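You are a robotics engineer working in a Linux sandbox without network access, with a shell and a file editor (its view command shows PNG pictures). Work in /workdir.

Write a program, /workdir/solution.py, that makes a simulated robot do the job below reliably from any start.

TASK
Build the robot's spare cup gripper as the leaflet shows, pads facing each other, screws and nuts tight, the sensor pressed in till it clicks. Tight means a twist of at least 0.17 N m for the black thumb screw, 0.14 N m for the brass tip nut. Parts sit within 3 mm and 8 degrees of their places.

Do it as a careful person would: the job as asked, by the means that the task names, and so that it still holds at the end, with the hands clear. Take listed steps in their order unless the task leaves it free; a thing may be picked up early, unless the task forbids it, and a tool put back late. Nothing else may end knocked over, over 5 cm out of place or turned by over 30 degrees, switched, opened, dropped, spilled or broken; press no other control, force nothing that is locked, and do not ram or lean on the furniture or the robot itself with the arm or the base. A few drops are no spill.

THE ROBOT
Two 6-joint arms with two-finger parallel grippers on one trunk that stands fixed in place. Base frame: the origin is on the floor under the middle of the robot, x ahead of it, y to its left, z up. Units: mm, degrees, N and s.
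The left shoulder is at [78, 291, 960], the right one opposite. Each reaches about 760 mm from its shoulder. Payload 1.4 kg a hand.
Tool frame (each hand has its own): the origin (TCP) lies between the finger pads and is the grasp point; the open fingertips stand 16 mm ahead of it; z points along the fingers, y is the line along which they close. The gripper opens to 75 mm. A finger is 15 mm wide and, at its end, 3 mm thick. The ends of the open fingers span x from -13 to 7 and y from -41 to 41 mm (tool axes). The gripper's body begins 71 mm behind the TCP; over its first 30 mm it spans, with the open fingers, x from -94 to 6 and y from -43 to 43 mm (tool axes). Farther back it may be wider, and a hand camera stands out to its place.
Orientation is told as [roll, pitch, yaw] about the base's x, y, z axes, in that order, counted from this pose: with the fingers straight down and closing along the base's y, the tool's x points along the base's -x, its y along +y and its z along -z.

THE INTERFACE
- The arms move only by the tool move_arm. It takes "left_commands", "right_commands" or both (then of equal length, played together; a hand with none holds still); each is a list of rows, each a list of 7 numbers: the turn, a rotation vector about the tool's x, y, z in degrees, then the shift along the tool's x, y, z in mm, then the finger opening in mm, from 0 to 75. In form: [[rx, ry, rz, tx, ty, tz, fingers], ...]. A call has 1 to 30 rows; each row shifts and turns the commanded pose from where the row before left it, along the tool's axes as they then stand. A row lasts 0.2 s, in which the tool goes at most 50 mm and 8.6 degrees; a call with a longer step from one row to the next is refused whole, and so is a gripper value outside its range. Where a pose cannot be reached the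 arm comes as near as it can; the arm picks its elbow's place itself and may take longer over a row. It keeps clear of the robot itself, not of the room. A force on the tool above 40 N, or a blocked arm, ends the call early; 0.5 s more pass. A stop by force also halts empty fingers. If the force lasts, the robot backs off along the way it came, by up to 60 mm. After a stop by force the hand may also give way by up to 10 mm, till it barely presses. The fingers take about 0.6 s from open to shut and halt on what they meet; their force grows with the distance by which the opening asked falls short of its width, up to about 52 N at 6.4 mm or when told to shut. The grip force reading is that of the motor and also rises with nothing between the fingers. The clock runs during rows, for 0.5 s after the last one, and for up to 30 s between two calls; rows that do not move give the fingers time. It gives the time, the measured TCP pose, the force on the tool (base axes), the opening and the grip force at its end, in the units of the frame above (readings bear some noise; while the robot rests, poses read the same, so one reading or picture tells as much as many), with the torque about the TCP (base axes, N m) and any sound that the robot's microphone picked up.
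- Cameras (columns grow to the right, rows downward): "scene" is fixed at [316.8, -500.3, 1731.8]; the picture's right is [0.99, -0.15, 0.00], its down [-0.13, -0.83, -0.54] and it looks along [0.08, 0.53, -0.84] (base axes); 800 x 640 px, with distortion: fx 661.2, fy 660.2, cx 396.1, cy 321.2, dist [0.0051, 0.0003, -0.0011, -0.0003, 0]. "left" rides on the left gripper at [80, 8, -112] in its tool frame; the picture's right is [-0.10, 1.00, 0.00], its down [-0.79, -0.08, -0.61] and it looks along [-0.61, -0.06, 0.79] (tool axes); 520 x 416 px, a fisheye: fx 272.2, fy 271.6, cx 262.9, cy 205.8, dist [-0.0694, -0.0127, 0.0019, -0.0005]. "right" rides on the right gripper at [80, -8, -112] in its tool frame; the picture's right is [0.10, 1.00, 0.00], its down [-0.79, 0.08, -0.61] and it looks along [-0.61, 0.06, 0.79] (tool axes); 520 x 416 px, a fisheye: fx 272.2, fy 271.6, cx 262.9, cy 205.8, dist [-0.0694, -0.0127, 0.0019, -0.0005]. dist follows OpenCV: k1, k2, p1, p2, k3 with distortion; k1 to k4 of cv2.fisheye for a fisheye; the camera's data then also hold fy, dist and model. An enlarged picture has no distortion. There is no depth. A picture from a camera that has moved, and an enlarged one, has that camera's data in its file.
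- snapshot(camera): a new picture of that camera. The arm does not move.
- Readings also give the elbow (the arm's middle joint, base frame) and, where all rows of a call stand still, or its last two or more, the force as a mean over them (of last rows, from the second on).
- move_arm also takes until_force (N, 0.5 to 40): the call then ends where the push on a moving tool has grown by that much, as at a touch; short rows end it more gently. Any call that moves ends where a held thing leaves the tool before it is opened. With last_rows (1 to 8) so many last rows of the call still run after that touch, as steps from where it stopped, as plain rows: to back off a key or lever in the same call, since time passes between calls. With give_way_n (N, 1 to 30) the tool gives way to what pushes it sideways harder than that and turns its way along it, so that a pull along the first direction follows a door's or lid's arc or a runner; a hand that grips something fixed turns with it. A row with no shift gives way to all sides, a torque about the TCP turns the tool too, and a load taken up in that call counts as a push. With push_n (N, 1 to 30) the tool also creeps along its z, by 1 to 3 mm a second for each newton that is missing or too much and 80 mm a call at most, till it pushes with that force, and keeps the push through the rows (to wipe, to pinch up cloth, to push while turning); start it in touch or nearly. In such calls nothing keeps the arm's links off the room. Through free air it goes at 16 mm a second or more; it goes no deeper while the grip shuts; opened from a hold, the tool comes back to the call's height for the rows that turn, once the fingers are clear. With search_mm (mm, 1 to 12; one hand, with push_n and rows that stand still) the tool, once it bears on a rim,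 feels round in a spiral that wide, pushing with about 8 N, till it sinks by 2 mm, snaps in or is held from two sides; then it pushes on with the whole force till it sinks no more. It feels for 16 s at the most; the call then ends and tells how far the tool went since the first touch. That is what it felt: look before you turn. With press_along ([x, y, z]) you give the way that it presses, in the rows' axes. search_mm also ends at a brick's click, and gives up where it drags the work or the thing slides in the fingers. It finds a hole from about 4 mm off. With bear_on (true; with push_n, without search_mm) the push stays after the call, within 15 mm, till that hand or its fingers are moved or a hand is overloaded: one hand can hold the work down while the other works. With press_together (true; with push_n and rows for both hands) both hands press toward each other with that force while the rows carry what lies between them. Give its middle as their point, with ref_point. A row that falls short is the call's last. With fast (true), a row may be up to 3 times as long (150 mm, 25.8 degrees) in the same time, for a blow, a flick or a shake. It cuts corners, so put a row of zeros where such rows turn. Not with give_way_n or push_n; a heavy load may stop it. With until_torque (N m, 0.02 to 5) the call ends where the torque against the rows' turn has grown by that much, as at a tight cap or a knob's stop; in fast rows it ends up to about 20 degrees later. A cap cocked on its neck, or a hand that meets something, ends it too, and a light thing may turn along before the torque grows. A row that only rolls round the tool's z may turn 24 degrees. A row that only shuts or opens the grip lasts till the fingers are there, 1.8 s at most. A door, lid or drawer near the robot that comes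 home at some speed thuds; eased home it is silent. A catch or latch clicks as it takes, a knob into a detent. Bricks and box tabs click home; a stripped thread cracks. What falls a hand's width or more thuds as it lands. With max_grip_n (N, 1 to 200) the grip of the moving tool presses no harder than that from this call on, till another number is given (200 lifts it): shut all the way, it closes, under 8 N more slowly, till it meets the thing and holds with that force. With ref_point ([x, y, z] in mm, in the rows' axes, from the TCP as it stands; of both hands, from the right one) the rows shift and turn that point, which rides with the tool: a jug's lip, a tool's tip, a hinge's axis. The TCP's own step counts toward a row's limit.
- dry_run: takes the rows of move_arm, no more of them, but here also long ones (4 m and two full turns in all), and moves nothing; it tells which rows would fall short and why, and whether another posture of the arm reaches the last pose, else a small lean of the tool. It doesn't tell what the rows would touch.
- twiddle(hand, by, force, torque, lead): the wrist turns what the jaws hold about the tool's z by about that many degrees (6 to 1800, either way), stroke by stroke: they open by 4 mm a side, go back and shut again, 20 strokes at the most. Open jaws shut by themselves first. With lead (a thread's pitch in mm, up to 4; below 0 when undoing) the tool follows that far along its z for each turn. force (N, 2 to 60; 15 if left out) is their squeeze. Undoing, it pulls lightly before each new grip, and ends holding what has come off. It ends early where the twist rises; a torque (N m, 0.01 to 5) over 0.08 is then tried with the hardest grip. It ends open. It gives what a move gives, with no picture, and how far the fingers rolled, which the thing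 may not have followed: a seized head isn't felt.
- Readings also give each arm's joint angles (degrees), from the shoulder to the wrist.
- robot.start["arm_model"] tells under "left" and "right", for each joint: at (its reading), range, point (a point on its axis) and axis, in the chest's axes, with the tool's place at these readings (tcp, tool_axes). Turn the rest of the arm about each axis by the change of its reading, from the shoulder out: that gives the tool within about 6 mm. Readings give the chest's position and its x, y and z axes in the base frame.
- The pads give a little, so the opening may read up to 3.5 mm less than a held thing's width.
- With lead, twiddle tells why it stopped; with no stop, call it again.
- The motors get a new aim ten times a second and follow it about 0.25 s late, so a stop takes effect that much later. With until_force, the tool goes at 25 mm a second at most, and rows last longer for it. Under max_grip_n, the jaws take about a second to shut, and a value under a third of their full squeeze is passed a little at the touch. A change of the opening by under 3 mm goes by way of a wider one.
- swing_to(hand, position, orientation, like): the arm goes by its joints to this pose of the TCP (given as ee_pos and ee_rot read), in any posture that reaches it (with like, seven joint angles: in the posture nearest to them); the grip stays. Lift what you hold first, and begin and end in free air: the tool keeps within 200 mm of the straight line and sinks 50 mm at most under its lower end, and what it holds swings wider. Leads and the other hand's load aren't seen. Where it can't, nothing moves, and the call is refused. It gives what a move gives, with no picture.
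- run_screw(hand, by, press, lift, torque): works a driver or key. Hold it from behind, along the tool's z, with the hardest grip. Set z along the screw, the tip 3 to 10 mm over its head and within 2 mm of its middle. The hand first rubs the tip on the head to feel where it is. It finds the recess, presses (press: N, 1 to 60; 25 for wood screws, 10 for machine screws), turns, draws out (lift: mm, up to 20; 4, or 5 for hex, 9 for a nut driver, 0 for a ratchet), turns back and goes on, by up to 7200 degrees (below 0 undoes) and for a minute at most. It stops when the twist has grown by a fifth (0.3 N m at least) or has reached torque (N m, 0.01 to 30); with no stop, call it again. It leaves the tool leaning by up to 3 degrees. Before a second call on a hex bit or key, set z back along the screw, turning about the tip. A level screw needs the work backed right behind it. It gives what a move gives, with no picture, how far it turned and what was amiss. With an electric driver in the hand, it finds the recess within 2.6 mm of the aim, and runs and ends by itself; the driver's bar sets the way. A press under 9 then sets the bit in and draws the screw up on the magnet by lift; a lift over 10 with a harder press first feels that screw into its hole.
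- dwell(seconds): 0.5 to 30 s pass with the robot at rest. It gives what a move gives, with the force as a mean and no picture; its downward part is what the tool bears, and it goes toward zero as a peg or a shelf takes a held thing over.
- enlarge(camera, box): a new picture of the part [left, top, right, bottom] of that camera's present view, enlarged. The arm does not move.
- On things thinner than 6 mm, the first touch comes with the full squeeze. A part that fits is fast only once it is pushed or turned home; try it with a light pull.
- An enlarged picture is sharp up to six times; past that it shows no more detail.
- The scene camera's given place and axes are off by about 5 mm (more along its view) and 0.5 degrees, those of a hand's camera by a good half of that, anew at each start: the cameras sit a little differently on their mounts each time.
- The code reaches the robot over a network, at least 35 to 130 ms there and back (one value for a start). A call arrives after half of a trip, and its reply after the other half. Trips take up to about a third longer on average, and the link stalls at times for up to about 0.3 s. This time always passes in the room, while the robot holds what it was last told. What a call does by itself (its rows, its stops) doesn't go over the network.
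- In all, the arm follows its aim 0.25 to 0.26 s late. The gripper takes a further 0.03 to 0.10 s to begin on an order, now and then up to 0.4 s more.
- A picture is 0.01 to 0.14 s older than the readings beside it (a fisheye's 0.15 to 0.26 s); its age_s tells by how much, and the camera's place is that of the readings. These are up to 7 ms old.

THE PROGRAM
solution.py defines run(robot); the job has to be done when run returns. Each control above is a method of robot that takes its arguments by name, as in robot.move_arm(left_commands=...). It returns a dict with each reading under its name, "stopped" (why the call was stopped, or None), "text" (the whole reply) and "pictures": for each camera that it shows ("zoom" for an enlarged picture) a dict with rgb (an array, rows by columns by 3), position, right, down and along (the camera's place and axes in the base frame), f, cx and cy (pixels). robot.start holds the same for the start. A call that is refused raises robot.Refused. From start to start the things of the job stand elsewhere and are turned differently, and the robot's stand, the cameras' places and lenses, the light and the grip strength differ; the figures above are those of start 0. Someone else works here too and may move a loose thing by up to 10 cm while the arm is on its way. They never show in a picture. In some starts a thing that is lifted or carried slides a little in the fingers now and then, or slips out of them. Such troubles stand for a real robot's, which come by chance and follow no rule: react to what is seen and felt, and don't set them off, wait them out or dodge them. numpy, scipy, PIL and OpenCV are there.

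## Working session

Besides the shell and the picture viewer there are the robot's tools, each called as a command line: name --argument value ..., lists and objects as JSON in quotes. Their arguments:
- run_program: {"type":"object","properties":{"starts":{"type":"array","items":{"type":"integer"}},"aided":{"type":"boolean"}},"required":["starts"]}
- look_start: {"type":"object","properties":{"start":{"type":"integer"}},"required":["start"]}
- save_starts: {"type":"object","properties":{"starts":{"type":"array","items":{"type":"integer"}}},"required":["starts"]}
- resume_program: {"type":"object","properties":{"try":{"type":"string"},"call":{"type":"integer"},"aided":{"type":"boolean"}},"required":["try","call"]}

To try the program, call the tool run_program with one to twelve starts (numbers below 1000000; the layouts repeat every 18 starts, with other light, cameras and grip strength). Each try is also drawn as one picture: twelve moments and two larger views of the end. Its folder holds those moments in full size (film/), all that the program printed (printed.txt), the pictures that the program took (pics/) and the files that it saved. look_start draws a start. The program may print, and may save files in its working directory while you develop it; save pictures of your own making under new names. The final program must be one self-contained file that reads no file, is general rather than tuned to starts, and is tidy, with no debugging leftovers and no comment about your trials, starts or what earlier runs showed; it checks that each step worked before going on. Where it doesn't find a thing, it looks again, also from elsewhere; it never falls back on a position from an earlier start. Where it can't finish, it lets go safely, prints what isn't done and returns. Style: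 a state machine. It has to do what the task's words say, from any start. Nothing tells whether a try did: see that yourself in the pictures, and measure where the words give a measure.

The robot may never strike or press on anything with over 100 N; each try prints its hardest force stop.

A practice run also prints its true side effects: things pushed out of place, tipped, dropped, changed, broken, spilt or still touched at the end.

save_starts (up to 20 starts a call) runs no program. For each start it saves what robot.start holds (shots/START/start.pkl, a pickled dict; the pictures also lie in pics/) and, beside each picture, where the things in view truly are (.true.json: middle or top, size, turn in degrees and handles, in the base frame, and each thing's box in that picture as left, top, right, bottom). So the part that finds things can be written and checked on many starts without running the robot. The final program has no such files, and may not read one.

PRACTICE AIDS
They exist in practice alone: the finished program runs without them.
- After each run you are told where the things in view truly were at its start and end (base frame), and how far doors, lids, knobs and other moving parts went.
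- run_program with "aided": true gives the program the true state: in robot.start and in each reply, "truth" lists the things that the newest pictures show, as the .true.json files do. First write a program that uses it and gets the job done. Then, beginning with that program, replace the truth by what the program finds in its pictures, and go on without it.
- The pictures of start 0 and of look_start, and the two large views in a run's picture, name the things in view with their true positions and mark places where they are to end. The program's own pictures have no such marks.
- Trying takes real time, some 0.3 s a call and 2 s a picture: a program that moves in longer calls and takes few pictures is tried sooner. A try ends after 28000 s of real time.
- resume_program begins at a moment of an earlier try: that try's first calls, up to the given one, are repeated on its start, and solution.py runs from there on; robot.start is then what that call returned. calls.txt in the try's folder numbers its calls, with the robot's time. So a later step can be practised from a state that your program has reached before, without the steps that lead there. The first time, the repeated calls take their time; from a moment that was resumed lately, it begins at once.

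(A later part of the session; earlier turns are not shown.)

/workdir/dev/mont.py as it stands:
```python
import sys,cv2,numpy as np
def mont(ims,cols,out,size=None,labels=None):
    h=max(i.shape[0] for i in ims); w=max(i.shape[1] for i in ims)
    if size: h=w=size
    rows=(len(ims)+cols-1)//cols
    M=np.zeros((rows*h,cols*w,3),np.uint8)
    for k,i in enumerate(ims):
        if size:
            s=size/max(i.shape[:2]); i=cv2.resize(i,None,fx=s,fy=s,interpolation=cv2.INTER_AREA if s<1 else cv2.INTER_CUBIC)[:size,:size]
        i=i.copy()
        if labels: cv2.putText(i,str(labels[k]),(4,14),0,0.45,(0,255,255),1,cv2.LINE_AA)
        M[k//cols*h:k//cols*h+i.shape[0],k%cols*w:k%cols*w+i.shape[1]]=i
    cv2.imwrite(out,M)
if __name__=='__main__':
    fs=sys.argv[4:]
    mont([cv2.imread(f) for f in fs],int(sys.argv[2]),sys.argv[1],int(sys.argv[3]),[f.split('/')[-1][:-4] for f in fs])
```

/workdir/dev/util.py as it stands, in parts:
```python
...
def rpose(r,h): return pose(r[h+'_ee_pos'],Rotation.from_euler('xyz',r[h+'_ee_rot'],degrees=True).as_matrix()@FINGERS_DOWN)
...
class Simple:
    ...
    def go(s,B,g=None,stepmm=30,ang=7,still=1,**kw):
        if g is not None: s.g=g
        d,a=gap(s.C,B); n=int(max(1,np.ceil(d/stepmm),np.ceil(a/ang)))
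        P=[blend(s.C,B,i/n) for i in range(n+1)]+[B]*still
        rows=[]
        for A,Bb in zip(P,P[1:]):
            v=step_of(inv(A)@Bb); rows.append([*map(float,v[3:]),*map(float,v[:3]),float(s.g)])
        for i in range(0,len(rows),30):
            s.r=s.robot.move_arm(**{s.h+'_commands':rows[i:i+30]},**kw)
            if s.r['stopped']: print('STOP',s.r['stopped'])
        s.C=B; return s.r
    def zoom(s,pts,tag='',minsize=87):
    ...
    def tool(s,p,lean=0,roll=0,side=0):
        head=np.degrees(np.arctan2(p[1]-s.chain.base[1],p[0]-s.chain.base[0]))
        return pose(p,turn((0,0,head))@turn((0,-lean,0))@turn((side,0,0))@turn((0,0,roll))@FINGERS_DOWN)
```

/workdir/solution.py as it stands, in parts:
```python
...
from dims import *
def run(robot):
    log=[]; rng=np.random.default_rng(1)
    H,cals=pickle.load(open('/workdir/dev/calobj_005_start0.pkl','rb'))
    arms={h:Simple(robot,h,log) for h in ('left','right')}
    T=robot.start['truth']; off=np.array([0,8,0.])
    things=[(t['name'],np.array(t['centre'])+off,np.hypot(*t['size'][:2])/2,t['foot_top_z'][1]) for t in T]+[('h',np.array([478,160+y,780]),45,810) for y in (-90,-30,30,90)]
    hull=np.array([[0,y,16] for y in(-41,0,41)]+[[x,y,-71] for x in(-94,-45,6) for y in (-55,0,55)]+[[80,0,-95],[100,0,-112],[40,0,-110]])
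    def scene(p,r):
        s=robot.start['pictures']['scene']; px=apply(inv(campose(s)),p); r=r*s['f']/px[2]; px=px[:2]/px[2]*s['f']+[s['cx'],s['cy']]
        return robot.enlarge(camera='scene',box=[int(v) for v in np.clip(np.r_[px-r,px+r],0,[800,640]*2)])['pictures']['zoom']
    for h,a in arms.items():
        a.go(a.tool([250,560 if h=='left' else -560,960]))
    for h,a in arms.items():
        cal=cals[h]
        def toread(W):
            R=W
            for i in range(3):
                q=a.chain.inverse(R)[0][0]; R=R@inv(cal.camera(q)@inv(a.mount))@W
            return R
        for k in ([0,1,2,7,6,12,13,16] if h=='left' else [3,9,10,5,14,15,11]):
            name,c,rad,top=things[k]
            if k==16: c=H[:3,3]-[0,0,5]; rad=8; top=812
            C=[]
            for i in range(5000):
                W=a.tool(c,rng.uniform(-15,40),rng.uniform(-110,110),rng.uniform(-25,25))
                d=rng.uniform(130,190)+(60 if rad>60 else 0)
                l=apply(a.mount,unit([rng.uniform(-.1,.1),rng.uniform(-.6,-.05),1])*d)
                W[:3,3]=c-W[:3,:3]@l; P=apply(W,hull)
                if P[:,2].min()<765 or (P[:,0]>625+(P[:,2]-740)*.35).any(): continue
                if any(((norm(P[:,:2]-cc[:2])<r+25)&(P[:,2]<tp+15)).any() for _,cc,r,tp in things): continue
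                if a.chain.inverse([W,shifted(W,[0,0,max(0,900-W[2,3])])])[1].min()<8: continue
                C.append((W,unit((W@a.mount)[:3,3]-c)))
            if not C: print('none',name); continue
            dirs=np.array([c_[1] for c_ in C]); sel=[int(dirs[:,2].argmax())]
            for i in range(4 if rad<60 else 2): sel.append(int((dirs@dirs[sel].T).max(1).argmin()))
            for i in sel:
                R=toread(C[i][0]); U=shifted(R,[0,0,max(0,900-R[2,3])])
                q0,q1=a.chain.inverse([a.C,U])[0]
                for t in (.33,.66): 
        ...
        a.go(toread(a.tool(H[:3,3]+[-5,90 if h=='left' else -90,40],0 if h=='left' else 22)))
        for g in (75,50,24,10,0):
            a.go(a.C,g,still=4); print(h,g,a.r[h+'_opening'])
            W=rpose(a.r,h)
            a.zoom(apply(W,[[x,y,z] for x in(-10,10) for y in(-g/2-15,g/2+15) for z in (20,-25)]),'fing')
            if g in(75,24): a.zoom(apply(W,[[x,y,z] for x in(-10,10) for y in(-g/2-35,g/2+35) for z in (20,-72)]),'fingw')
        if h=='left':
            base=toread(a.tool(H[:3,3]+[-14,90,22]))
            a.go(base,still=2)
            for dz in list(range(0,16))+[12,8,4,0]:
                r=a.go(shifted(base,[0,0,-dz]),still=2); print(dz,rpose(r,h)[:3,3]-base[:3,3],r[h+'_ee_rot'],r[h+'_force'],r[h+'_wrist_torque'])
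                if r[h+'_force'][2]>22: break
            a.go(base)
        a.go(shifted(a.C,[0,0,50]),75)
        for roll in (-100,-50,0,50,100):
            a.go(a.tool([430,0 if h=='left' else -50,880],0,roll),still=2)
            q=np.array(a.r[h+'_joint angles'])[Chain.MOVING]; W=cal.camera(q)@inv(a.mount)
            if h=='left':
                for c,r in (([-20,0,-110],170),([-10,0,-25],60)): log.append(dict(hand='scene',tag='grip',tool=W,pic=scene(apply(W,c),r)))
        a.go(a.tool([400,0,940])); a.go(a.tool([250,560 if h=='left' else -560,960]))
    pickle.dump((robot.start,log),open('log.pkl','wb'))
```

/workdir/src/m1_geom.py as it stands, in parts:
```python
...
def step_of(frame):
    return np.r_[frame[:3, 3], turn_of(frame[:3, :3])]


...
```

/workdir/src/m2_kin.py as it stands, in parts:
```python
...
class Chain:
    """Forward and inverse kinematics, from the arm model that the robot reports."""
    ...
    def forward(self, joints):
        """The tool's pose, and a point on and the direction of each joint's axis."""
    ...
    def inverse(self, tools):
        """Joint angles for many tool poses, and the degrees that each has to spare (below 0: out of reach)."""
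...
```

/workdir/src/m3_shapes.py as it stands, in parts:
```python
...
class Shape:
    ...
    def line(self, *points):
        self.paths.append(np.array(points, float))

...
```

run_program --starts '[0]' --aided true

```text
start 0: the program crashed; ended at 389 s after 307 calls; force stops 0; side effects: none; picture: runs/006_start0/film.png
truly, at the start (base frame, mm): brass pinion middle [582.0, 383.0, 745.0], turned 159.0 degrees; blue cover middle [380.0, 412.0, 755.0], turned -108.0 degrees; jaw rack middle [506.0, 322.0, 786.0], turned -5.0 degrees; steel dowel middle [345.0, -47.0, 759.0], turned -90.0 degrees; white finger middle [602.0, -27.0, 768.0], turned -149.0 degrees; orange pad middle [590.0, -313.0, 762.0], turned 102.0 degrees; grey tip plate middle [343.0, 100.0, 744.0], turned -174.0 degrees; jaw rack middle [589.0, 526.0, 786.0], turned 101.0 degrees; steel dowel middle [344.0, -97.0, 759.0], turned -90.0 degrees; white finger middle [579.0, -192.0, 768.0], turned -102.0 degrees; orange pad middle [515.0, -313.0, 762.0], turned 151.0 degrees; grey tip plate middle [387.0, 27.0, 744.0], turned -143.0 degrees; cup sensor middle [587.0, 118.0, 750.0], turned -161.0 degrees; black thumb screw middle [589.0, 227.0, 758.0], turned 81.0 degrees; brass tip nut middle [573.0, -100.0, 747.0], turned -66.0 degrees; black thumb screw middle [472.0, -29.0, 758.0], turned 167.0 degrees
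truly, at the end (base frame, mm): brass pinion middle [582.0, 383.0, 745.0], turned 159.0 degrees; blue cover middle [380.0, 412.0, 755.0], turned -108.0 degrees; jaw rack middle [506.0, 322.0, 786.0], turned -5.0 degrees; steel dowel middle [345.0, -47.0, 759.0], turned -90.0 degrees; white finger middle [602.0, -27.0, 768.0], turned -149.0 degrees; orange pad middle [590.0, -313.0, 762.0], turned 102.0 degrees; grey tip plate middle [343.0, 100.0, 744.0], turned -174.0 degrees; jaw rack middle [589.0, 526.0, 786.0], turned 101.0 degrees; steel dowel middle [344.0, -97.0, 759.0], turned -90.0 degrees; white finger middle [579.0, -192.0, 768.0], turned -102.0 degrees; orange pad middle [515.0, -313.0, 762.0], turned 151.0 degrees; grey tip plate middle [387.0, 27.0, 744.0], turned -143.0 degrees; cup sensor middle [587.0, 118.0, 750.0], turned -161.0 degrees; black thumb screw middle [589.0, 227.0, 758.0], turned 81.0 degrees; brass tip nut middle [573.0, -100.0, 747.0], turned -66.0 degrees; black thumb screw middle [472.0, -29.0, 758.0], turned 167.0 degrees
4.1
left 10 9.9
left 0 0.0
0 [-27.99  25.67  58.05] [4.8, 0.0, 4.3] [3.2, 0.2, -0.9] [0.01, 0.04, 0.0]
1 [-27.89  25.87  58.05] [4.8, 0.0, 4.3] [0.0, -0.7, -1.2] [0.01, 0.03, -0.01]
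2 [-28.19  26.17  57.15] [4.8, 0.0, 4.4] [2.4, -0.4, -1.0] [-0.03, 0.04, -0.02]
3 [-28.29  26.07  55.85] [4.8, 0.0, 4.4] [2.5, 0.1, 0.8] [-0.03, 0.05, 0.0]
4 [-28.29  26.07  55.95] [4.8, 0.0, 4.4] [2.3, -0.4, -0.3] [0.0, 0.04, 0.03]
5 [-27.89  26.07  55.65] [4.8, -0.1, 4.4] [0.9, -0.3, 0.0] [-0.01, 0.03, -0.03]
6 [-28.09  26.07  54.35] [4.8, -0.1, 4.3] [0.7, 0.0, -0.4] [0.01, 0.02, 0.02]
7 [-27.59  26.07  54.05] [4.8, -0.2, 4.3] [0.2, -0.1, -0.3] [0.02, 0.02, -0.02]
8 [-27.79  26.27  53.65] [4.8, -0.2, 4.4] [1.6, -0.2, 0.3] [0.01, 0.01, 0.02]
9 [-27.39  26.07  52.55] [4.8, -0.3, 4.4] [1.0, -0.2, 1.5] [-0.02, 0.04, 0.0]
10 [-27.29  26.17  51.75] [4.7, -0.4, 4.4] [0.5, -0.4, -0.4] [-0.02, 0.03, 0.0]
11 [-27.89  26.27  50.45] [4.8, -0.3, 4.4] [0.9, -0.6, 0.2] [-0.01, 0.02, 0.01]
12 [-27.39  26.27  49.75] [4.7, -0.4, 4.4] [0.7, -0.7, 1.6] [0.01, 0.03, -0.02]
13 [-27.29  26.27  49.55] [4.7, -0.4, 4.4] [-0.4, 0.5, 0.4] [0.01, 0.01, -0.02]
14 [-26.89  26.07  48.85] [4.7, -0.5, 4.4] [0.0, 0.3, 0.4] [-0.02, 0.02, -0.03]
15 [-27.39  26.37  47.95] [4.7, -0.5, 4.4] [0.6, 0.3, 1.8] [-0.01, 0.04, -0.01]
12 [-27.59  26.37  48.15] [4.7, -0.5, 4.4] [0.2, 0.8, -0.5] [-0.01, -0.01, -0.03]
8 [-26.29  25.57  51.05] [4.7, -0.6, 4.3] [-0.9, 1.7, -0.8] [-0.02, 0.01, -0.05]
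4 [-26.89  25.87  54.15] [4.7, -0.4, 4.4] [-0.2, 0.8, -1.7] [-0.02, -0.03, 0.0]
0 [-25.99  25.37  58.25] [4.7, -0.4, 4.3] [-0.5, -0.2, 0.1] [0.03, -0.05, -0.02]
Traceback (most recent call last):
  File "solution.py", line 46, in run
    a.zoom(apply(back,c+r*np.array([[1,1],[-1,-1],[1,-1],[-1,1]])@cam[:3,:2].T),(name,k)); log[-1]['cam']=cam
    ~~~~~~^^^^^^^^^^^^^^^^^^^^^^^^^^^^^^^^^^^^^^^^^^^^^^^^^^^^^^^^^^^^^^^^^^^^^^^^^^^^^^^
  File "/workdir/dev/util.py", line 44, in zoom
    p=s.robot.enlarge(camera=s.h,box=box)['pictures']['zoom']
      ~~~~~~~~~~~~~~~^^^^^^^^^^^^^^^^^^^^
Refused: the box must be [left, top, right, bottom]
```

```bash
cd /workdir; head -c 900 runs/006_start0/calls.txt; echo; head -12 runs/006_start0/printed.txt; python3 dev/mont.py view/m.png 8 200 runs/006_start0/pics/*zoom.png
```

```text
1 3.6 s move_arm
2 5.9 s move_arm
3 7.8 s move_arm
4 8.9 s move_arm
5 10.5 s move_arm
6 12.3 s move_arm
7 12.3 s enlarge
8 13.7 s move_arm
9 15.2 s move_arm
10 16.8 s move_arm
11 18.6 s move_arm
12 20.3 s move_arm
13 20.4 s enlarge
14 21.7 s move_arm
15 22.9 s move_arm
16 24.0 s move_arm
17 25.4 s move_arm
18 26.9 s move_arm
19 27.0 s enlarge
20 28.2 s move_arm
21 29.3 s move_arm
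22 30.5 s move_arm
23 31.8 s move_arm
24 33.3 s move_arm
25 33.4 s enlarge
26 34.6 s move_arm
27 35.8 s move_arm
28 36.9 s move_arm
29 38.3 s move_arm
30 40.0 s move_arm
31 40.1 s enlarge
32 41.5 s move_arm
33 45.1 s move_arm
34 46.3 s move_arm
35 47.5 s move_arm
36 48.8 s move_arm
37 48.9 s enlarge
38 49.8 s move_arm
39 51.3 s move_arm
40 52.6 s move_arm
41 54.0 s move_arm
42 55.9 s move_arm
43 55.9 s enlarge
44 57.3 s move_arm
45 58.8 s move_arm
46 60.2 s move_arm
47 61.7 s move_arm
48 63.5 s move_arm
49 63.5 
left 75 75.1
left 50 49.9
left 24 24.1
left 10 9.9
left 0 0.0
0 [-27.99  25.67  58.05] [4.8, 0.0, 4.3] [3.2, 0.2, -0.9] [0.01, 0.04, 0.0]
1 [-27.89  25.87  58.05] [4.8, 0.0, 4.3] [0.0, -0.7, -1.2] [0.01, 0.03, -0.01]
2 [-28.19  26.17  57.15] [4.8, 0.0, 4.4] [2.4, -0.4, -1.0] [-0.03, 0.04, -0.02]
3 [-28.29  26.07  55.85] [4.8, 0.0, 4.4] [2.5, 0.1, 0.8] [-0.03, 0.05, 0.0]
4 [-28.29  26.07  55.95] [4.8, 0.0, 4.4] [2.3, -0.4, -0.3] [0.0, 0.04, 0.03]
5 [-27.89  26.07  55.65] [4.8, -0.1, 4.4] [0.9, -0.3, 0.0] [-0.01, 0.03, -0.03]
6 [-28.09  26.07  54.35] [4.8, -0.1, 4.3] [0.7, 0.0, -0.4] [0.01, 0.02, 0.02]
```

View /workdir/view/m.png

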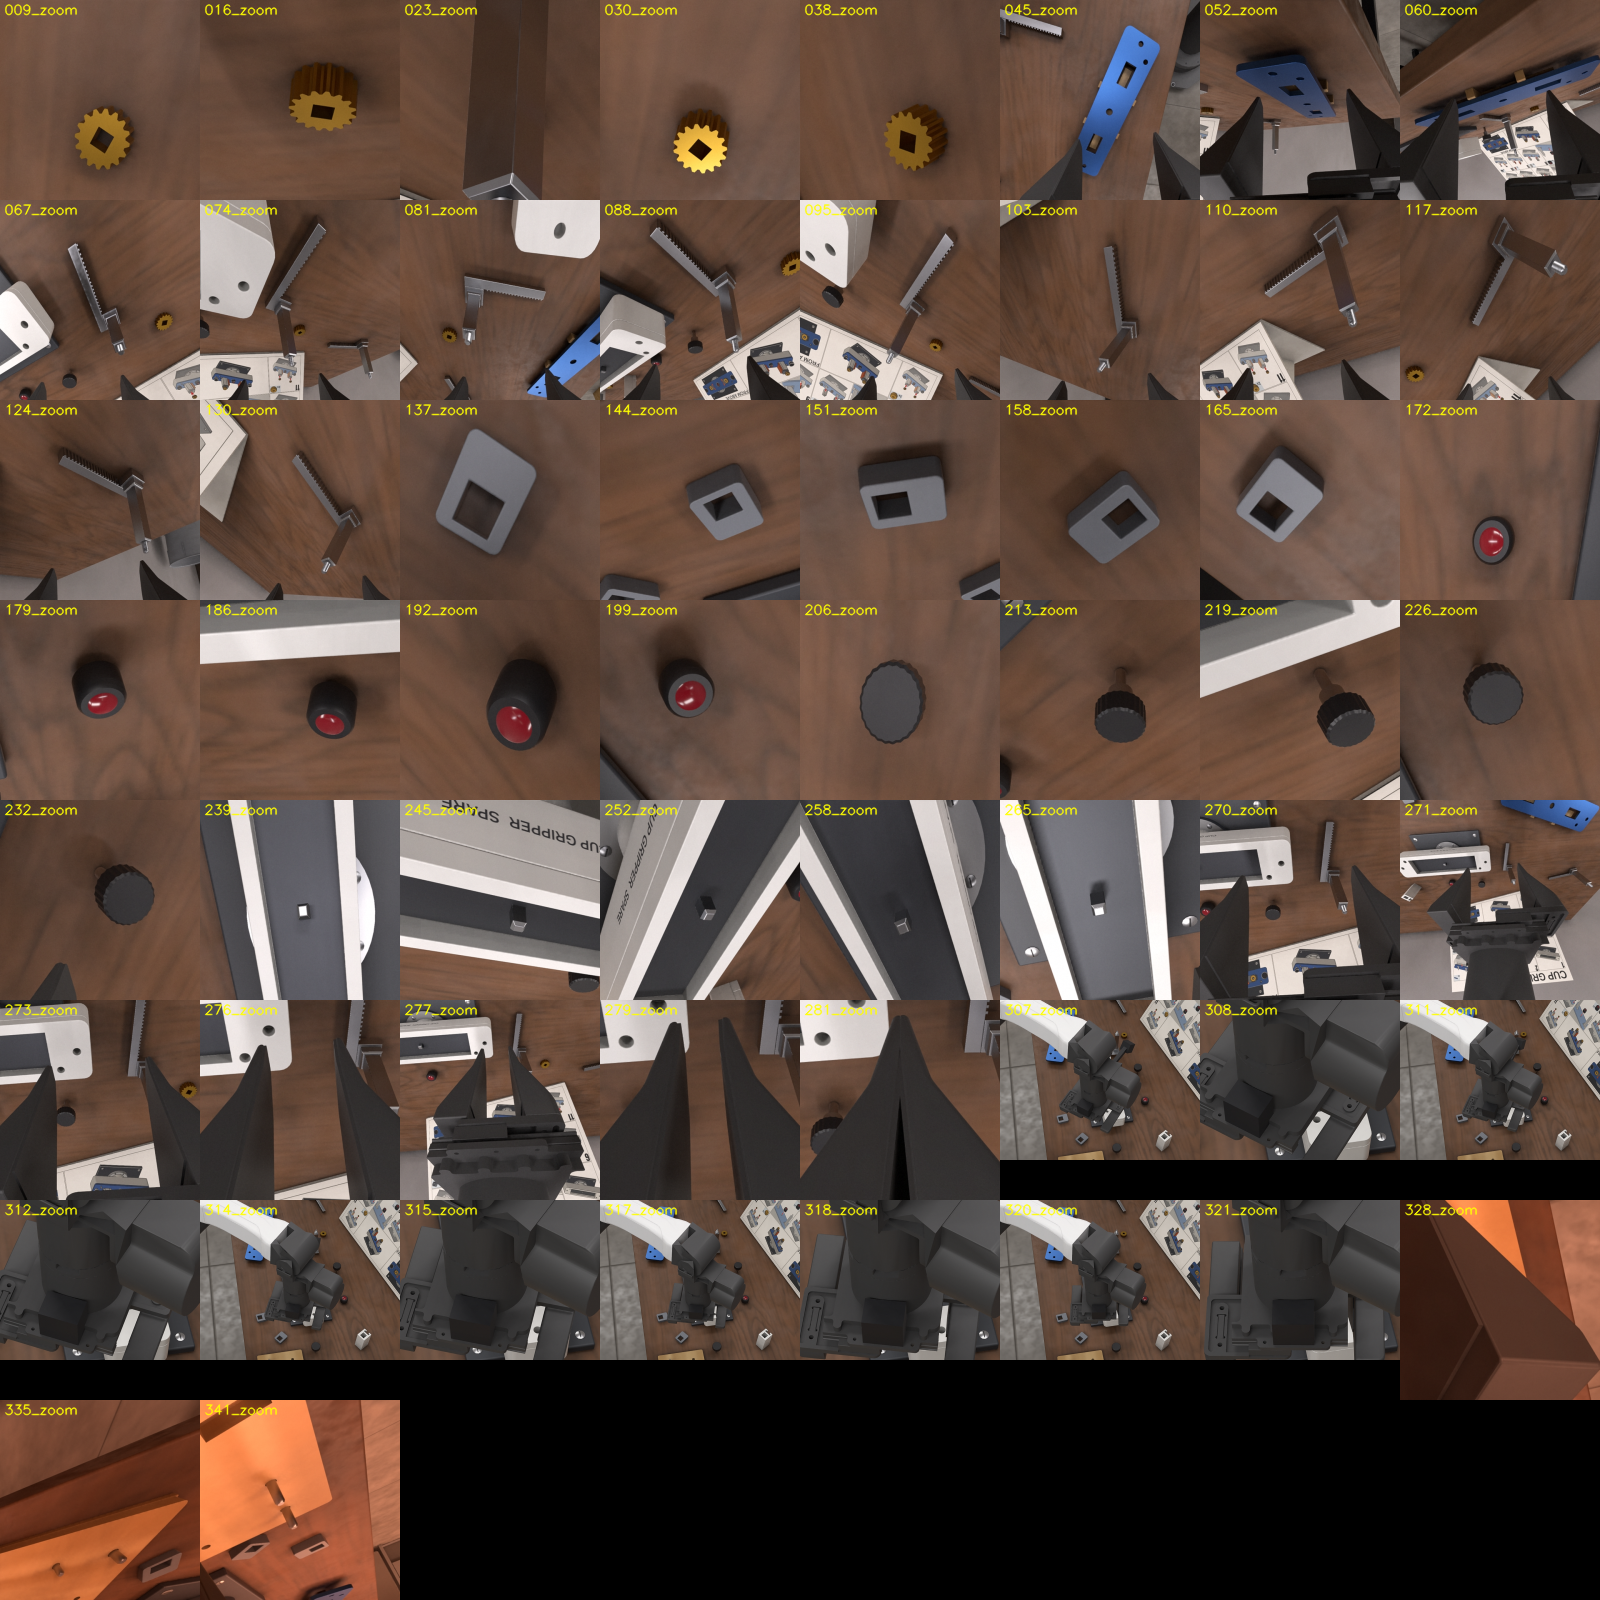

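```bash
cd /workdir; python3 - <<'EOF'
s=open('dev/util.py').read()
s=s.replace("        s.C=B; return s.r","""        s.C=B
        d,a=gap(B,rpose(s.r,s.h))
        if (d>5 or a>2.5) and not getattr(s,'touch',0):
            print('OFF',round(d,1),round(a,1),B[:3,3],s.chain.inverse(P)[1].min(),[l for l in s.r['text'].split('\\n') if not l.startswith(('left_','right_','chest','clock')) and 'allow' not in l])
            s.C=rpose(s.r,s.h)
        return s.r""")
open('dev/util.py','w').write(s)
s=open('solution.py').read()
s=s.replace("def run(robot):\n    log=[]; ","def run(robot):\n    log=[]\n    try: run2(robot,log)\n    finally: pickle.dump((robot.start,log),open('log.pkl','wb'))\ndef run2(robot,log):\n    ")
s=s.replace("a.go(base,still=2)","a.go(base,still=2); a.touch=1").replace("            a.go(base)\n","            a.go(base); a.touch=0\n")
s=s.replace("for roll in (-100,-50,0,50,100):\n            a.go(a.tool([430,0 if h=='left' else -50,880],0,roll),still=2)","for roll in ((-105,-57,-10,33,80,115) if h=='left' else ()):\n            a.go(a.tool([560,170,1030],70,0)); a.go(a.tool([560,170,1030],85,roll),still=2)")
s=s.replace("if a.chain.inverse([W,","if (P[:,0]<230).any(): continue\n                if a.chain.inverse([W,")
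s=s.replace("[0,1,2,7,6,12,13,16]","[0,1,2,6,12,13,16]").replace("[3,9,10,5,14,15,11]","[3,9,10,5,14,15]")
open('solution.py','w').write(s)
EOF
python3 - <<'EOF'
import sys; sys.path.insert(0,'/workdir/dev')
from util import *
ims=[];lab=[]
for i in list(range(18))+[18,19]:
    s=pickle.load(open(f'shots/{i}/start.pkl','rb'))
    for h in ('left','right'): ims.append(s['pictures'][h]['rgb'][:,:,::-1]); lab.append(f'{i}{h}')
mont([cv2.resize(i,(200,160),interpolation=cv2.INTER_AREA) for i in ims],8,'view/m.png',None,lab)
EOF
```

```text
(no output)
```

run_program --starts '[0]' --aided true

```text
start 0: the program ran to its end; ended at 627 s after 460 calls; force stops 0; side effects: none; picture: runs/007_start0/film.png
truly, at the start (base frame, mm): brass pinion middle [582.0, 383.0, 745.0], turned 159.0 degrees; blue cover middle [380.0, 412.0, 755.0], turned -108.0 degrees; jaw rack middle [506.0, 322.0, 786.0], turned -5.0 degrees; steel dowel middle [345.0, -47.0, 759.0], turned -90.0 degrees; white finger middle [602.0, -27.0, 768.0], turned -149.0 degrees; orange pad middle [590.0, -313.0, 762.0], turned 102.0 degrees; grey tip plate middle [343.0, 100.0, 744.0], turned -174.0 degrees; jaw rack middle [589.0, 526.0, 786.0], turned 101.0 degrees; steel dowel middle [344.0, -97.0, 759.0], turned -90.0 degrees; white finger middle [579.0, -192.0, 768.0], turned -102.0 degrees; orange pad middle [515.0, -313.0, 762.0], turned 151.0 degrees; grey tip plate middle [387.0, 27.0, 744.0], turned -143.0 degrees; cup sensor middle [587.0, 118.0, 750.0], turned -161.0 degrees; black thumb screw middle [589.0, 227.0, 758.0], turned 81.0 degrees; brass tip nut middle [573.0, -100.0, 747.0], turned -66.0 degrees; black thumb screw middle [472.0, -29.0, 758.0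], turned 167.0 degrees
truly, at the end (base frame, mm): brass pinion middle [582.0, 383.0, 745.0], turned 159.0 degrees; blue cover middle [380.0, 412.0, 755.0], turned -108.0 degrees; jaw rack middle [506.0, 322.0, 786.0], turned -5.0 degrees; steel dowel middle [345.0, -47.0, 759.0], turned -90.0 degrees; white finger middle [602.0, -27.0, 768.0], turned -149.0 degrees; orange pad middle [590.0, -313.0, 762.0], turned 102.0 degrees; grey tip plate middle [343.0, 100.0, 744.0], turned -174.0 degrees; jaw rack middle [589.0, 526.0, 786.0], turned 101.0 degrees; steel dowel middle [344.0, -97.0, 759.0], turned -90.0 degrees; white finger middle [579.0, -192.0, 768.0], turned -102.0 degrees; orange pad middle [515.0, -313.0, 762.0], turned 151.0 degrees; grey tip plate middle [387.0, 27.0, 744.0], turned -143.0 degrees; cup sensor middle [587.0, 118.0, 750.0], turned -161.0 degrees; black thumb screw middle [589.0, 227.0, 758.0], turned 81.0 degrees; brass tip nut middle [573.0, -100.0, 747.0], turned -66.0 degrees; black thumb screw middle [472.0, -29.0, 758.0], turned 167.0 degrees
62.2   900.  ] 18.7128775590931 []
OFF 3.9 3.4 [ 552.67 -297.74  895.42] 18.67364528860763 []
OFF 5.5 1.7 [ 546.54 -313.44  829.61] 59.732048259716706 []
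OFF 5.3 2.2 [ 546.54 -313.44  900.  ] 58.97699436786097 []
OFF 5.0 1.3 [ 561.49 -315.62  890.62] 59.17274462663127 []
OFF 5.6 1.6 [ 595.   -334.2   825.62] 59.550740320650505 []
OFF 5.8 1.1 [ 595.  -334.2  900. ] 59.5507403206504 []
OFF 7.1 1.6 [ 577.04 -338.4   837.87] 17.91706816481026 []
OFF 6.3 0.8 [ 577.04 -338.4   900.  ] 17.91706816481023 []
OFF 6.3 3.0 [ 533.28 -319.63  888.95] 17.839966419177955 []
OFF 5.1 2.0 [ 574.07 -316.06  843.41] 13.856911909542674 []
OFF 6.6 1.7 [ 574.07 -316.06  900.  ] 12.197202890065498 []
OFF 6.2 1.5 [ 532.88 -193.82  890.11] 20.222579510535116 []
OFF 6.8 1.2 [ 562.73 -130.17  798.37] 20.28802059994439 []
OFF 6.6 0.9 [ 562.73 -130.17  900.  ] 20.288020599944183 []
OFF 8.5 2.5 [ 552.09 -104.18  877.26] 20.58722585837446 []
OFF 7.5 1.6 [532.11 -77.96 801.33] 53.63575002221768 []
OFF 6.3 1.5 [532.11 -77.96 900.  ] 53.635750022217714 []
OFF 8.6 2.8 [532.64 -98.03 888.37] 54.172631072402496 []
OFF 7.7 2.2 [ 536.75 -119.34  900.  ] 51.560446733141305 []
OFF 6.0 2.7 [ 556.23 -104.3   900.  ] 12.602899394073532 []
OFF 6.7 3.9 [533.97 -89.02 887.63] 12.602899394073546 []
OFF 6.4 2.0 [546.19 -84.41 900.  ] 56.014106219039206 []
OFF 5.0 2.5 [519.97 -82.64 875.37] 45.46855670462056 []
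OFF 6.4 1.3 [491.58 -77.7  808.4 ] 19.48615210571853 []
OFF 5.5 1.1 [491.58 -77.7  900.  ] 19.48615210571849 []
OFF 5.4 2.3 [464.63 -44.9  900.  ] 55.50189422119663 []
OFF 6.1 1.4 [464.63 -44.9  817.91] 61.768205139510826 []
OFF 7.9 2.3 [464.63 -44.9  900.  ] 61.64477771744022 []
OFF 5.8 2.3 [447.01 -49.78 887.92] 61.35919422205088 []
OFF 6.3 1.7 [445.01 -44.66 816.93] 43.472810665895196 []
OFF 5.8 2.5 [445.01 -44.66 900.  ] 41.92451874296577 []
OFF 9.4 2.2 [484.4  -22.45 822.83] 19.061351181984804 []
OFF 7.4 1.0 [484.4  -22.45 900.  ] 18.941794863948616 []
OFF 5.6 2.5 [481.09 -57.89 888.95] 18.93582836534651 []
OFF 6.2 1.1 [477.97 -71.72 827.72] 58.5668852421992 []
OFF 5.1 1.2 [477.97 -71.72 900.  ] 58.566885242199085 []
OFF 5.7 0.8 [474.71  67.87 861.44] 16.875544799348084 []
right 75 75.1
right 50 49.9
right 24 24.1
right 10 9.9
right 0 0.0
OFF 66.6 17.5 [400.   0. 940.] -13.007641202192403 ['right hand out of reach, approached as far as the arm can: row 3 (row 3: joint 4 at its end (1 is at the shoulder); short by 11.0 mm and 4.0 degrees)']
OFF 68.9 7.2 [ 250. -560.  960.] 0.48381090229622714 []
```

View /workdir/view/m.png

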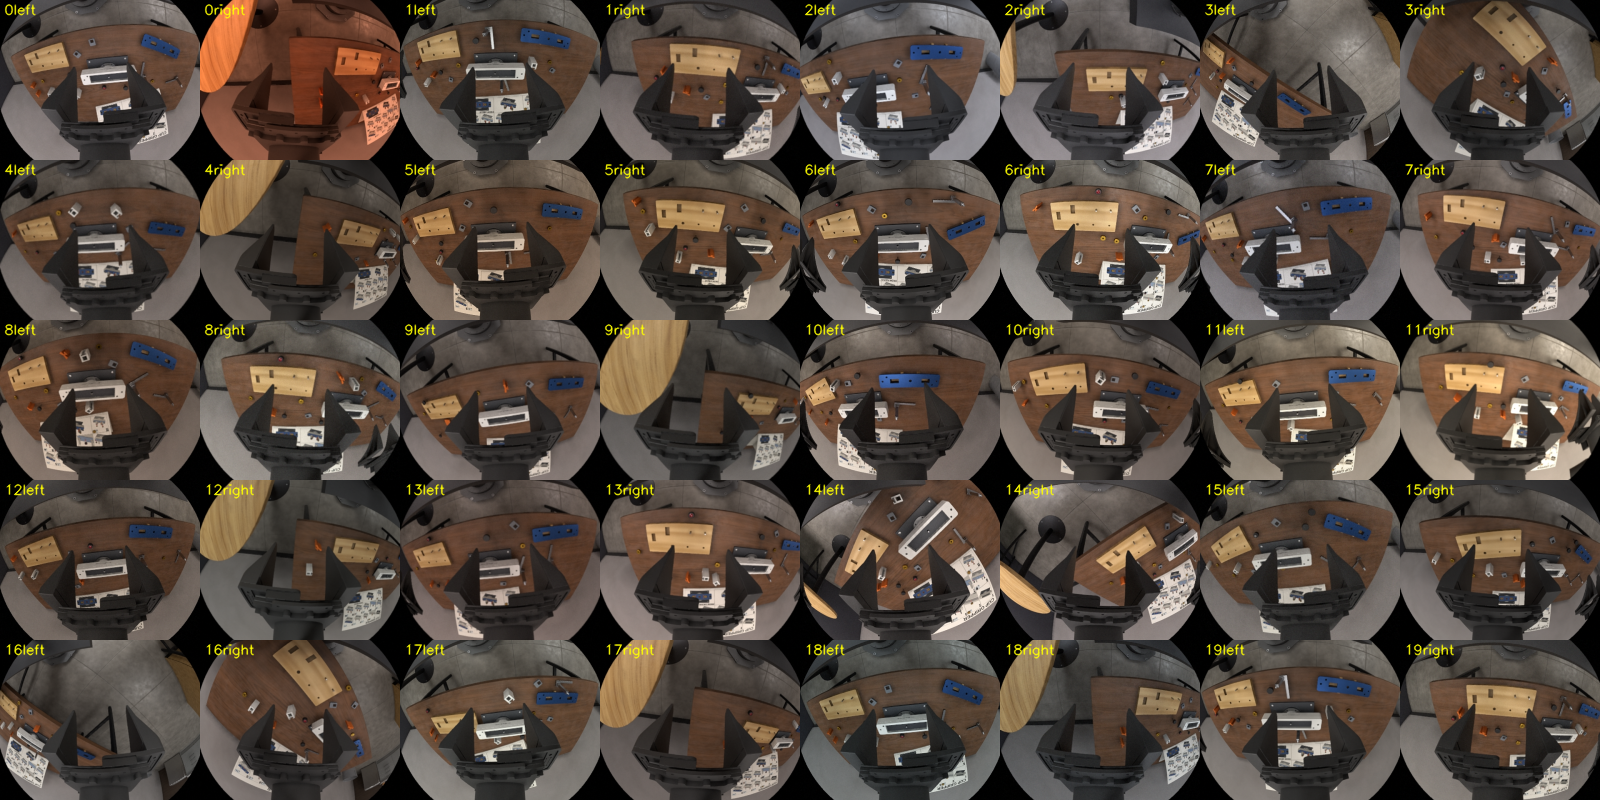

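```bash
cd /workdir; f=runs/007_start0/printed.txt; head -14 $f | cut -c1-330; echo; grep -v '\[\]$' $f | cut -c1-260 | head -50; grep -n -A6 '^0 \[' $f | tail -7 | cut -c1-200
```

```text
OFF 5.2 2.2 [473.78 497.07 919.94] 18.186291378798884 []
OFF 5.3 0.7 [576.74 423.15 900.  ] 21.505564516299785 []
OFF 10.3 2.1 [576.74 423.15 900.  ] 21.505564516299682 []
OFF 7.3 2.9 [579.17 399.95 898.39] 20.85157389789052 []
OFF 6.4 1.7 [583.23 385.9  793.75] 42.24743753518906 []
OFF 7.9 2.1 [583.23 385.9  900.  ] 42.247437535188986 []
OFF 5.0 2.1 [584.34 377.75 888.96] 43.686539203675885 []
OFF 5.6 2.1 [585.13 366.4  832.13] 48.88107285633365 []
OFF 6.4 1.8 [585.13 366.4  900.  ] 48.88107285633358 []
OFF 5.2 2.0 [594.11 375.99 895.46] 31.242169547425632 []
OFF 7.5 1.5 [577.67 399.34 815.23] 6.755527503230587 []
OFF 10.3 2.6 [577.67 399.34 900.  ] 6.755527503230724 []
OFF 16.9 4.1 [595.48 399.1  891.31] 6.033071465560863 []
OFF 8.0 1.8 [568.37 400.72 798.04] 55.50365069717228 []

left 75 75.1
left 50 49.9
left 24 24.1
left 10 9.9
left 0 0.0
0 [1.41 0.37 0.45] [1.6, 1.6, -5.0] [0.8, 0.1, -0.7] [0.01, 0.01, -0.01]
1 [ 2.41 -0.53  0.45] [1.6, 1.5, -5.1] [0.2, 0.3, 0.6] [-0.03, 0.06, -0.03]
2 [ 2.91 -0.53  0.15] [1.6, 1.3, -5.1] [0.1, 0.0, -0.1] [-0.03, 0.02, 0.02]
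3 [ 3.21 -0.23  0.05] [1.6, 1.3, -5.0] [-3.8, -0.2, -0.1] [-0.03, 0.04, -0.03]
4 [ 3.41 -0.53 -0.65] [1.6, 1.2, -5.1] [1.0, -0.7, 0.5] [-0.01, 0.02, 0.0]
5 [ 3.51 -0.73 -0.95] [1.6, 1.1, -5.1] [-1.1, 0.2, 0.7] [0.01, -0.02, 0.01]
6 [ 4.31 -0.93 -1.25] [1.6, 1.0, -5.1] [-1.3, 0.2, 0.3] [-0.05, 0.01, -0.01]
7 [ 3.91 -1.03 -3.05] [1.6, 1.1, -5.1] [-3.4, 1.4, 1.2] [-0.04, -0.02, -0.01]
8 [ 4.01 -0.63 -3.25] [1.6, 1.1, -5.1] [-4.4, 1.5, 2.5] [0.01, 0.0, -0.04]
9 [ 3.91 -0.93 -3.45] [1.6, 1.1, -5.1] [-2.0, 0.7, 4.4] [0.0, -0.01, 0.0]
10 [ 3.91 -0.93 -3.45] [1.6, 1.1, -5.1] [-1.8, 1.4, 4.5] [-0.02, -0.03, -0.04]
11 [ 4.21 -0.53 -3.55] [1.6, 1.1, -5.1] [-0.7, 0.7, 7.0] [0.0, -0.07, -0.02]
12 [ 4.01 -0.73 -3.85] [1.6, 1.0, -5.1] [-3.0, 0.8, 7.4] [-0.01, 0.0, -0.01]
13 [ 4.01 -0.53 -4.05] [1.6, 1.1, -5.1] [-1.8, 0.8, 9.8] [-0.01, 0.03, -0.03]
14 [ 3.81 -1.03 -4.35] [1.6, 1.1, -5.1] [0.8, 0.4, 12.8] [-0.02, 0.07, 0.02]
15 [ 3.71 -0.63 -4.55] [1.6, 1.1, -5.1] [1.6, 0.3, 14.1] [0.0, 0.08, 0.01]
12 [ 3.71 -0.33 -4.05] [1.6, 1.1, -5.1] [-0.4, 0.1, 10.7] [-0.05, 0.03, 0.01]
8 [ 4.01 -0.53 -3.25] [1.6, 1.0, -5.1] [0.8, -0.2, 5.2] [-0.03, 0.0, -0.01]
4 [ 4.11 -1.03 -2.25] [1.6, 1.0, -5.1] [-1.8, 0.4, 0.2] [0.03, -0.02, 0.02]
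0 [ 4.31 -1.33 -0.05] [1.6, 1.0, -5.2] [-1.3, -0.2, -1.8] [0.0, -0.01, 0.01]
OFF 17.7 12.5 [400.   0. 940.] -13.026253971783632 ['left hand out of reach, approached as far as the arm can: row 21 (row 21: joint 4 at its end (1 is at the shoulder); short by 6.0 mm and 4.0 degrees)']
right 75 75.1
right 50 49.9
right 24 24.1
right 10 9.9
right 0 0.0
OFF 66.6 17.5 [400.   0. 940.] -13.007641202192403 ['right hand out of reach, approached as far as the arm can: row 3 (row 3: joint 4 at its end (1 is at the shoulder); short by 11.0 mm and 4.0 degrees)']
120:0 [ 4.31 -1.33 -0.05] [1.6, 1.0, -5.2] [-1.3, -0.2, -1.8] [0.0, -0.01, 0.01]
121-OFF 5.1 0.5 [464.39 239.93 878.65] 16.000111497931528 []
122-OFF 6.6 1.6 [ 560.  170. 1030.] 49.19846715929769 []
123-OFF 5.5 1.7 [ 560.  170. 1030.] 38.61607879018332 []
124-OFF 17.7 12.5 [400.   0. 940.] -13.026253971783632 ['left hand out of reach, approached as far as the arm can: row 21 (row 21: joint 4 at its end (1 is at the shoulder); short by 6.0 mm and 4.0 de
125-OFF 13.8 1.7 [250. 560. 960.] 1.0886989298548713 []
126-OFF 5.6 0.9 [399.69 -71.28 900.  ] 18.42148384726687 []
```

```bash
cd /workdir; cat > solution.py <<'EOF'
import sys; sys.path.insert(0,'/workdir/dev')
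from dims import *
def run(robot):
    log=[]
    arms={h:Simple(robot,h,log) for h in ('left','right')}
    out=[]
    for k,(x,lean,roll) in enumerate(((480,0,0),(600,20,70))):
        for h,a in arms.items():
            a.touch=1; a.go(a.tool([x,(300 if h=='left' else -300)*(1 if k==0 else 1.5),900],lean,roll),still=3)
        Q={h:a.chain.inverse(a.C)[0][0] for h,a in arms.items()}
        seq=np.cumsum([0]+[1]*8+[-1]*16+[1]*16+[-1]*8)
        for js in ([0,3],[1,4],[2,5]):
            for s in seq:
                cmd={}; qs={}
                for h,a in arms.items():
                    q=Q[h].copy(); q[js]+=s*np.array([.1,.25]); B=a.chain.forward(q)[0]; v=step_of(inv(a.C)@B); a.C=B; qs[h]=q
                    cmd[h+'_commands']=[[*map(float,v[3:]),*map(float,v[:3]),75]]
                r=robot.move_arm(**cmd)
                for h,a in arms.items(): out.append((k,h,js,s,qs[h],np.array(r[h+'_joint angles'])[Chain.MOVING],rpose(r,h),r[h+'_force'],r[h+'_wrist_torque']))
    pickle.dump(out,open('log.pkl','wb'))
EOF
```

```text
(no output)
```

run_program --starts '[0,1]'

```text
start 0: the program ran to its end; ended at 244 s after 298 calls; force stops 0; side effects: none; picture: runs/008_start0/film.png
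truly, at the start (base frame, mm): brass pinion middle [582.0, 383.0, 745.0], turned 159.0 degrees; blue cover middle [380.0, 412.0, 755.0], turned -108.0 degrees; jaw rack middle [506.0, 322.0, 786.0], turned -5.0 degrees; steel dowel middle [345.0, -47.0, 759.0], turned -90.0 degrees; white finger middle [602.0, -27.0, 768.0], turned -149.0 degrees; orange pad middle [590.0, -313.0, 762.0], turned 102.0 degrees; grey tip plate middle [343.0, 100.0, 744.0], turned -174.0 degrees; jaw rack middle [589.0, 526.0, 786.0], turned 101.0 degrees; steel dowel middle [344.0, -97.0, 759.0], turned -90.0 degrees; white finger middle [579.0, -192.0, 768.0], turned -102.0 degrees; orange pad middle [515.0, -313.0, 762.0], turned 151.0 degrees; grey tip plate middle [387.0, 27.0, 744.0], turned -143.0 degrees; cup sensor middle [587.0, 118.0, 750.0], turned -161.0 degrees; black thumb screw middle [589.0, 227.0, 758.0], turned 81.0 degrees; brass tip nut middle [573.0, -100.0, 747.0], turned -66.0 degrees; black thumb screw middle [472.0, -29.0, 758.0], turned 167.0 degrees
truly, at the end (base frame, mm): brass pinion middle [582.0, 383.0, 745.0], turned 159.0 degrees; blue cover middle [380.0, 412.0, 755.0], turned -108.0 degrees; jaw rack middle [506.0, 322.0, 786.0], turned -5.0 degrees; steel dowel middle [345.0, -47.0, 759.0], turned -90.0 degrees; white finger middle [602.0, -27.0, 768.0], turned -149.0 degrees; orange pad middle [590.0, -313.0, 762.0], turned 102.0 degrees; grey tip plate middle [343.0, 100.0, 744.0], turned -174.0 degrees; jaw rack middle [589.0, 526.0, 786.0], turned 101.0 degrees; steel dowel middle [344.0, -97.0, 759.0], turned -90.0 degrees; white finger middle [579.0, -192.0, 768.0], turned -102.0 degrees; orange pad middle [515.0, -313.0, 762.0],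 turned 151.0 degrees; grey tip plate middle [387.0, 27.0, 744.0], turned -143.0 degrees; cup sensor middle [587.0, 118.0, 750.0], turned -161.0 degrees; black thumb screw middle [589.0, 227.0, 758.0], turned 81.0 degrees; brass tip nut middle [573.0, -100.0, 747.0], turned -66.0 degrees; black thumb screw middle [472.0, -29.0, 758.0], turned 167.0 degrees

start 1: the program ran to its end; ended at 243 s after 298 calls; force stops 0; side effects: none; picture: runs/008_start1/film.png
truly, at the start (base frame, mm): brass pinion middle [460.0, 443.0, 745.0], turned 81.0 degrees; blue cover middle [345.0, 411.0, 755.0], turned -93.0 degrees; jaw rack middle [593.0, 238.0, 786.0], turned -165.0 degrees; steel dowel middle [334.0, 27.0, 759.0], turned -90.0 degrees; white finger middle [453.0, 350.0, 768.0], turned 175.0 degrees; orange pad middle [505.0, -134.0, 762.0], turned 155.0 degrees; grey tip plate middle [505.0, 470.0, 744.0], turned -117.0 degrees; jaw rack middle [356.0, 181.0, 786.0], turned -178.0 degrees; steel dowel middle [334.0, -23.0, 759.0], turned -90.0 degrees; white finger middle [558.0, -218.0, 768.0], turned 82.0 degrees; orange pad middle [419.0, -228.0, 762.0], turned 96.0 degrees; grey tip plate middle [558.0, -45.0, 744.0], turned 155.0 degrees; cup sensor middle [462.0, -280.0, 750.0], turned -56.0 degrees; black thumb screw middle [491.0, -75.0, 758.0], turned -46.0 degrees; brass tip nut middle [470.0, 28.0, 747.0], turned 33.0 degrees; black thumb screw middle [355.0, 133.0, 758.0], turned -96.0 degrees
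truly, at the end (base frame, mm): brass pinion middle [460.0, 443.0, 745.0], turned 81.0 degrees; blue cover middle [345.0, 411.0, 755.0], turned -93.0 degrees; jaw rack middle [593.0, 238.0, 786.0], turned -165.0 degrees; steel dowel middle [334.0, 27.0, 759.0], turned -90.0 degrees; white finger middle [453.0, 350.0, 768.0], turned 175.0 degrees; orange pad middle [505.0, -134.0, 762.0], turned 155.0 degrees; grey tip plate middle [505.0, 470.0, 744.0], turned -117.0 degrees; jaw rack middle [356.0, 181.0, 786.0], turned -178.0 degrees; steel dowel middle [334.0, -23.0, 759.0], turned -90.0 degrees; white finger middle [558.0, -218.0, 768.0], turned 82.0 degrees; orange pad middle [419.0, -228.0, 762.0], turned 96.0 degrees; grey tip plate middle [558.0, -45.0, 744.0], turned 155.0 degrees; cup sensor middle [462.0, -280.0, 750.0], turned -56.0 degrees; black thumb screw middle [491.0, -75.0, 758.0], turned -46.0 degrees; brass tip nut middle [470.0, 28.0, 747.0], turned 33.0 degrees; black thumb screw middle [355.0, 133.0, 758.0], turned -96.0 degrees
```

```bash
cd /workdir; python3 - <<'EOF'
import sys; sys.path.insert(0,'/workdir/dev')
from util import *
st=pickle.load(open('shots/0/start.pkl','rb'))
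ims=[];lab=[]
for run in ('008_start0','008_start1'):
  D=pickle.load(open(f'runs/{run}/log.pkl','rb'))
  for h in ('left','right'):
    c=Chain(st['arm_model'][h],np.array([0,0,960.]))
    for j in range(6):
        im=np.full((220,220,3),60,np.uint8); sc=110 if j<3 else 44
        cv2.line(im,(0,220),(220,0),(120,120,120))
        for k in (0,1):
            E=[d for d in D if d[0]==k and d[1]==h and j in d[2]]
            qc=np.array([d[4][j] for d in E]); q=np.array([d[5][j] for d in E])
            cv2.polylines(im,[np.c_[110+(qc-qc[0])*sc,110-(q-qc[0])*sc].astype(np.int32)],False,[(0,255,0),(255,150,255)][k],1,cv2.LINE_AA)
            e=qc-q; up,dn=e[37:41].mean(),e[21:25].mean()
            tau=[]
            for d in E:
                T,p,a=c.forward(d[5]); tau.append(a[j]@(np.cross(T[:3,3]-p[j],d[7])/1000+d[8]))
            print('%s %s j%d k%d d=%.2f b=%.2f kp=%.0f'%(run[-1],h[0],j+1,k,(up-dn)/2,(up+dn)/2,-np.polyfit(np.radians(e),tau,1)[0]),end=' | ')
        if j%2: print()
        ims.append(im); lab.append(f'{run[-1]}{h[0]} j{j+1}')
mont(ims,6,'view/m.png',None,lab)
EOF
```

```text
0 l j1 k0 d=0.06 b=-0.04 kp=12 | 0 l j1 k1 d=0.05 b=-0.02 kp=18 | 0 l j2 k0 d=0.25 b=-0.14 kp=-4 | 0 l j2 k1 d=0.35 b=-0.00 kp=52 | 
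0 l j3 k0 d=0.15 b=-0.23 kp=-69 | 0 l j3 k1 d=0.19 b=0.31 kp=-33 | 0 l j4 k0 d=0.29 b=0.14 kp=24 | 0 l j4 k1 d=0.11 b=-0.05 kp=32 | 
0 l j5 k0 d=0.55 b=-0.07 kp=6 | 0 l j5 k1 d=0.43 b=-0.11 kp=2 | 0 l j6 k0 d=0.51 b=-0.09 kp=2 | 0 l j6 k1 d=0.59 b=-0.03 kp=4 | 
0 r j1 k0 d=0.20 b=0.03 kp=20 | 0 r j1 k1 d=0.02 b=-0.01 kp=43 | 0 r j2 k0 d=0.46 b=-0.19 kp=-14 | 0 r j2 k1 d=0.08 b=-0.24 kp=-0 | 
0 r j3 k0 d=0.10 b=0.18 kp=-42 | 0 r j3 k1 d=-0.73 b=0.28 kp=-43 | 0 r j4 k0 d=0.47 b=-0.05 kp=11 | 0 r j4 k1 d=0.47 b=-0.26 kp=2 | 
0 r j5 k0 d=0.61 b=-0.04 kp=2 | 0 r j5 k1 d=0.59 b=-0.10 kp=1 | 0 r j6 k0 d=0.57 b=0.05 kp=1 | 0 r j6 k1 d=0.63 b=0.10 kp=8 | 
1 l j1 k0 d=0.09 b=-0.06 kp=28 | 1 l j1 k1 d=0.06 b=0.03 kp=37 | 1 l j2 k0 d=0.14 b=-0.00 kp=38 | 1 l j2 k1 d=0.39 b=0.23 kp=29 | 
1 l j3 k0 d=0.05 b=-0.45 kp=-89 | 1 l j3 k1 d=-0.36 b=-0.05 kp=-46 | 1 l j4 k0 d=0.61 b=0.25 kp=14 | 1 l j4 k1 d=0.54 b=0.30 kp=29 | 
1 l j5 k0 d=0.61 b=0.09 kp=3 | 1 l j5 k1 d=0.65 b=-0.01 kp=7 | 1 l j6 k0 d=0.60 b=-0.02 kp=1 | 1 l j6 k1 d=0.64 b=-0.03 kp=-2 | 
1 r j1 k0 d=0.13 b=0.02 kp=32 | 1 r j1 k1 d=0.07 b=0.01 kp=8 | 1 r j2 k0 d=0.15 b=0.01 kp=13 | 1 r j2 k1 d=0.22 b=0.07 kp=-20 | 
1 r j3 k0 d=-0.11 b=-0.12 kp=-37 | 1 r j3 k1 d=-1.00 b=0.59 kp=-18 | 1 r j4 k0 d=0.38 b=0.14 kp=5 | 1 r j4 k1 d=0.44 b=0.25 kp=-2 | 
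1 r j5 k0 d=0.72 b=0.05 kp=2 | 1 r j5 k1 d=0.60 b=0.13 kp=-1 | 1 r j6 k0 d=0.49 b=-0.04 kp=2 | 1 r j6 k1 d=0.49 b=-0.01 kp=6 | 
```

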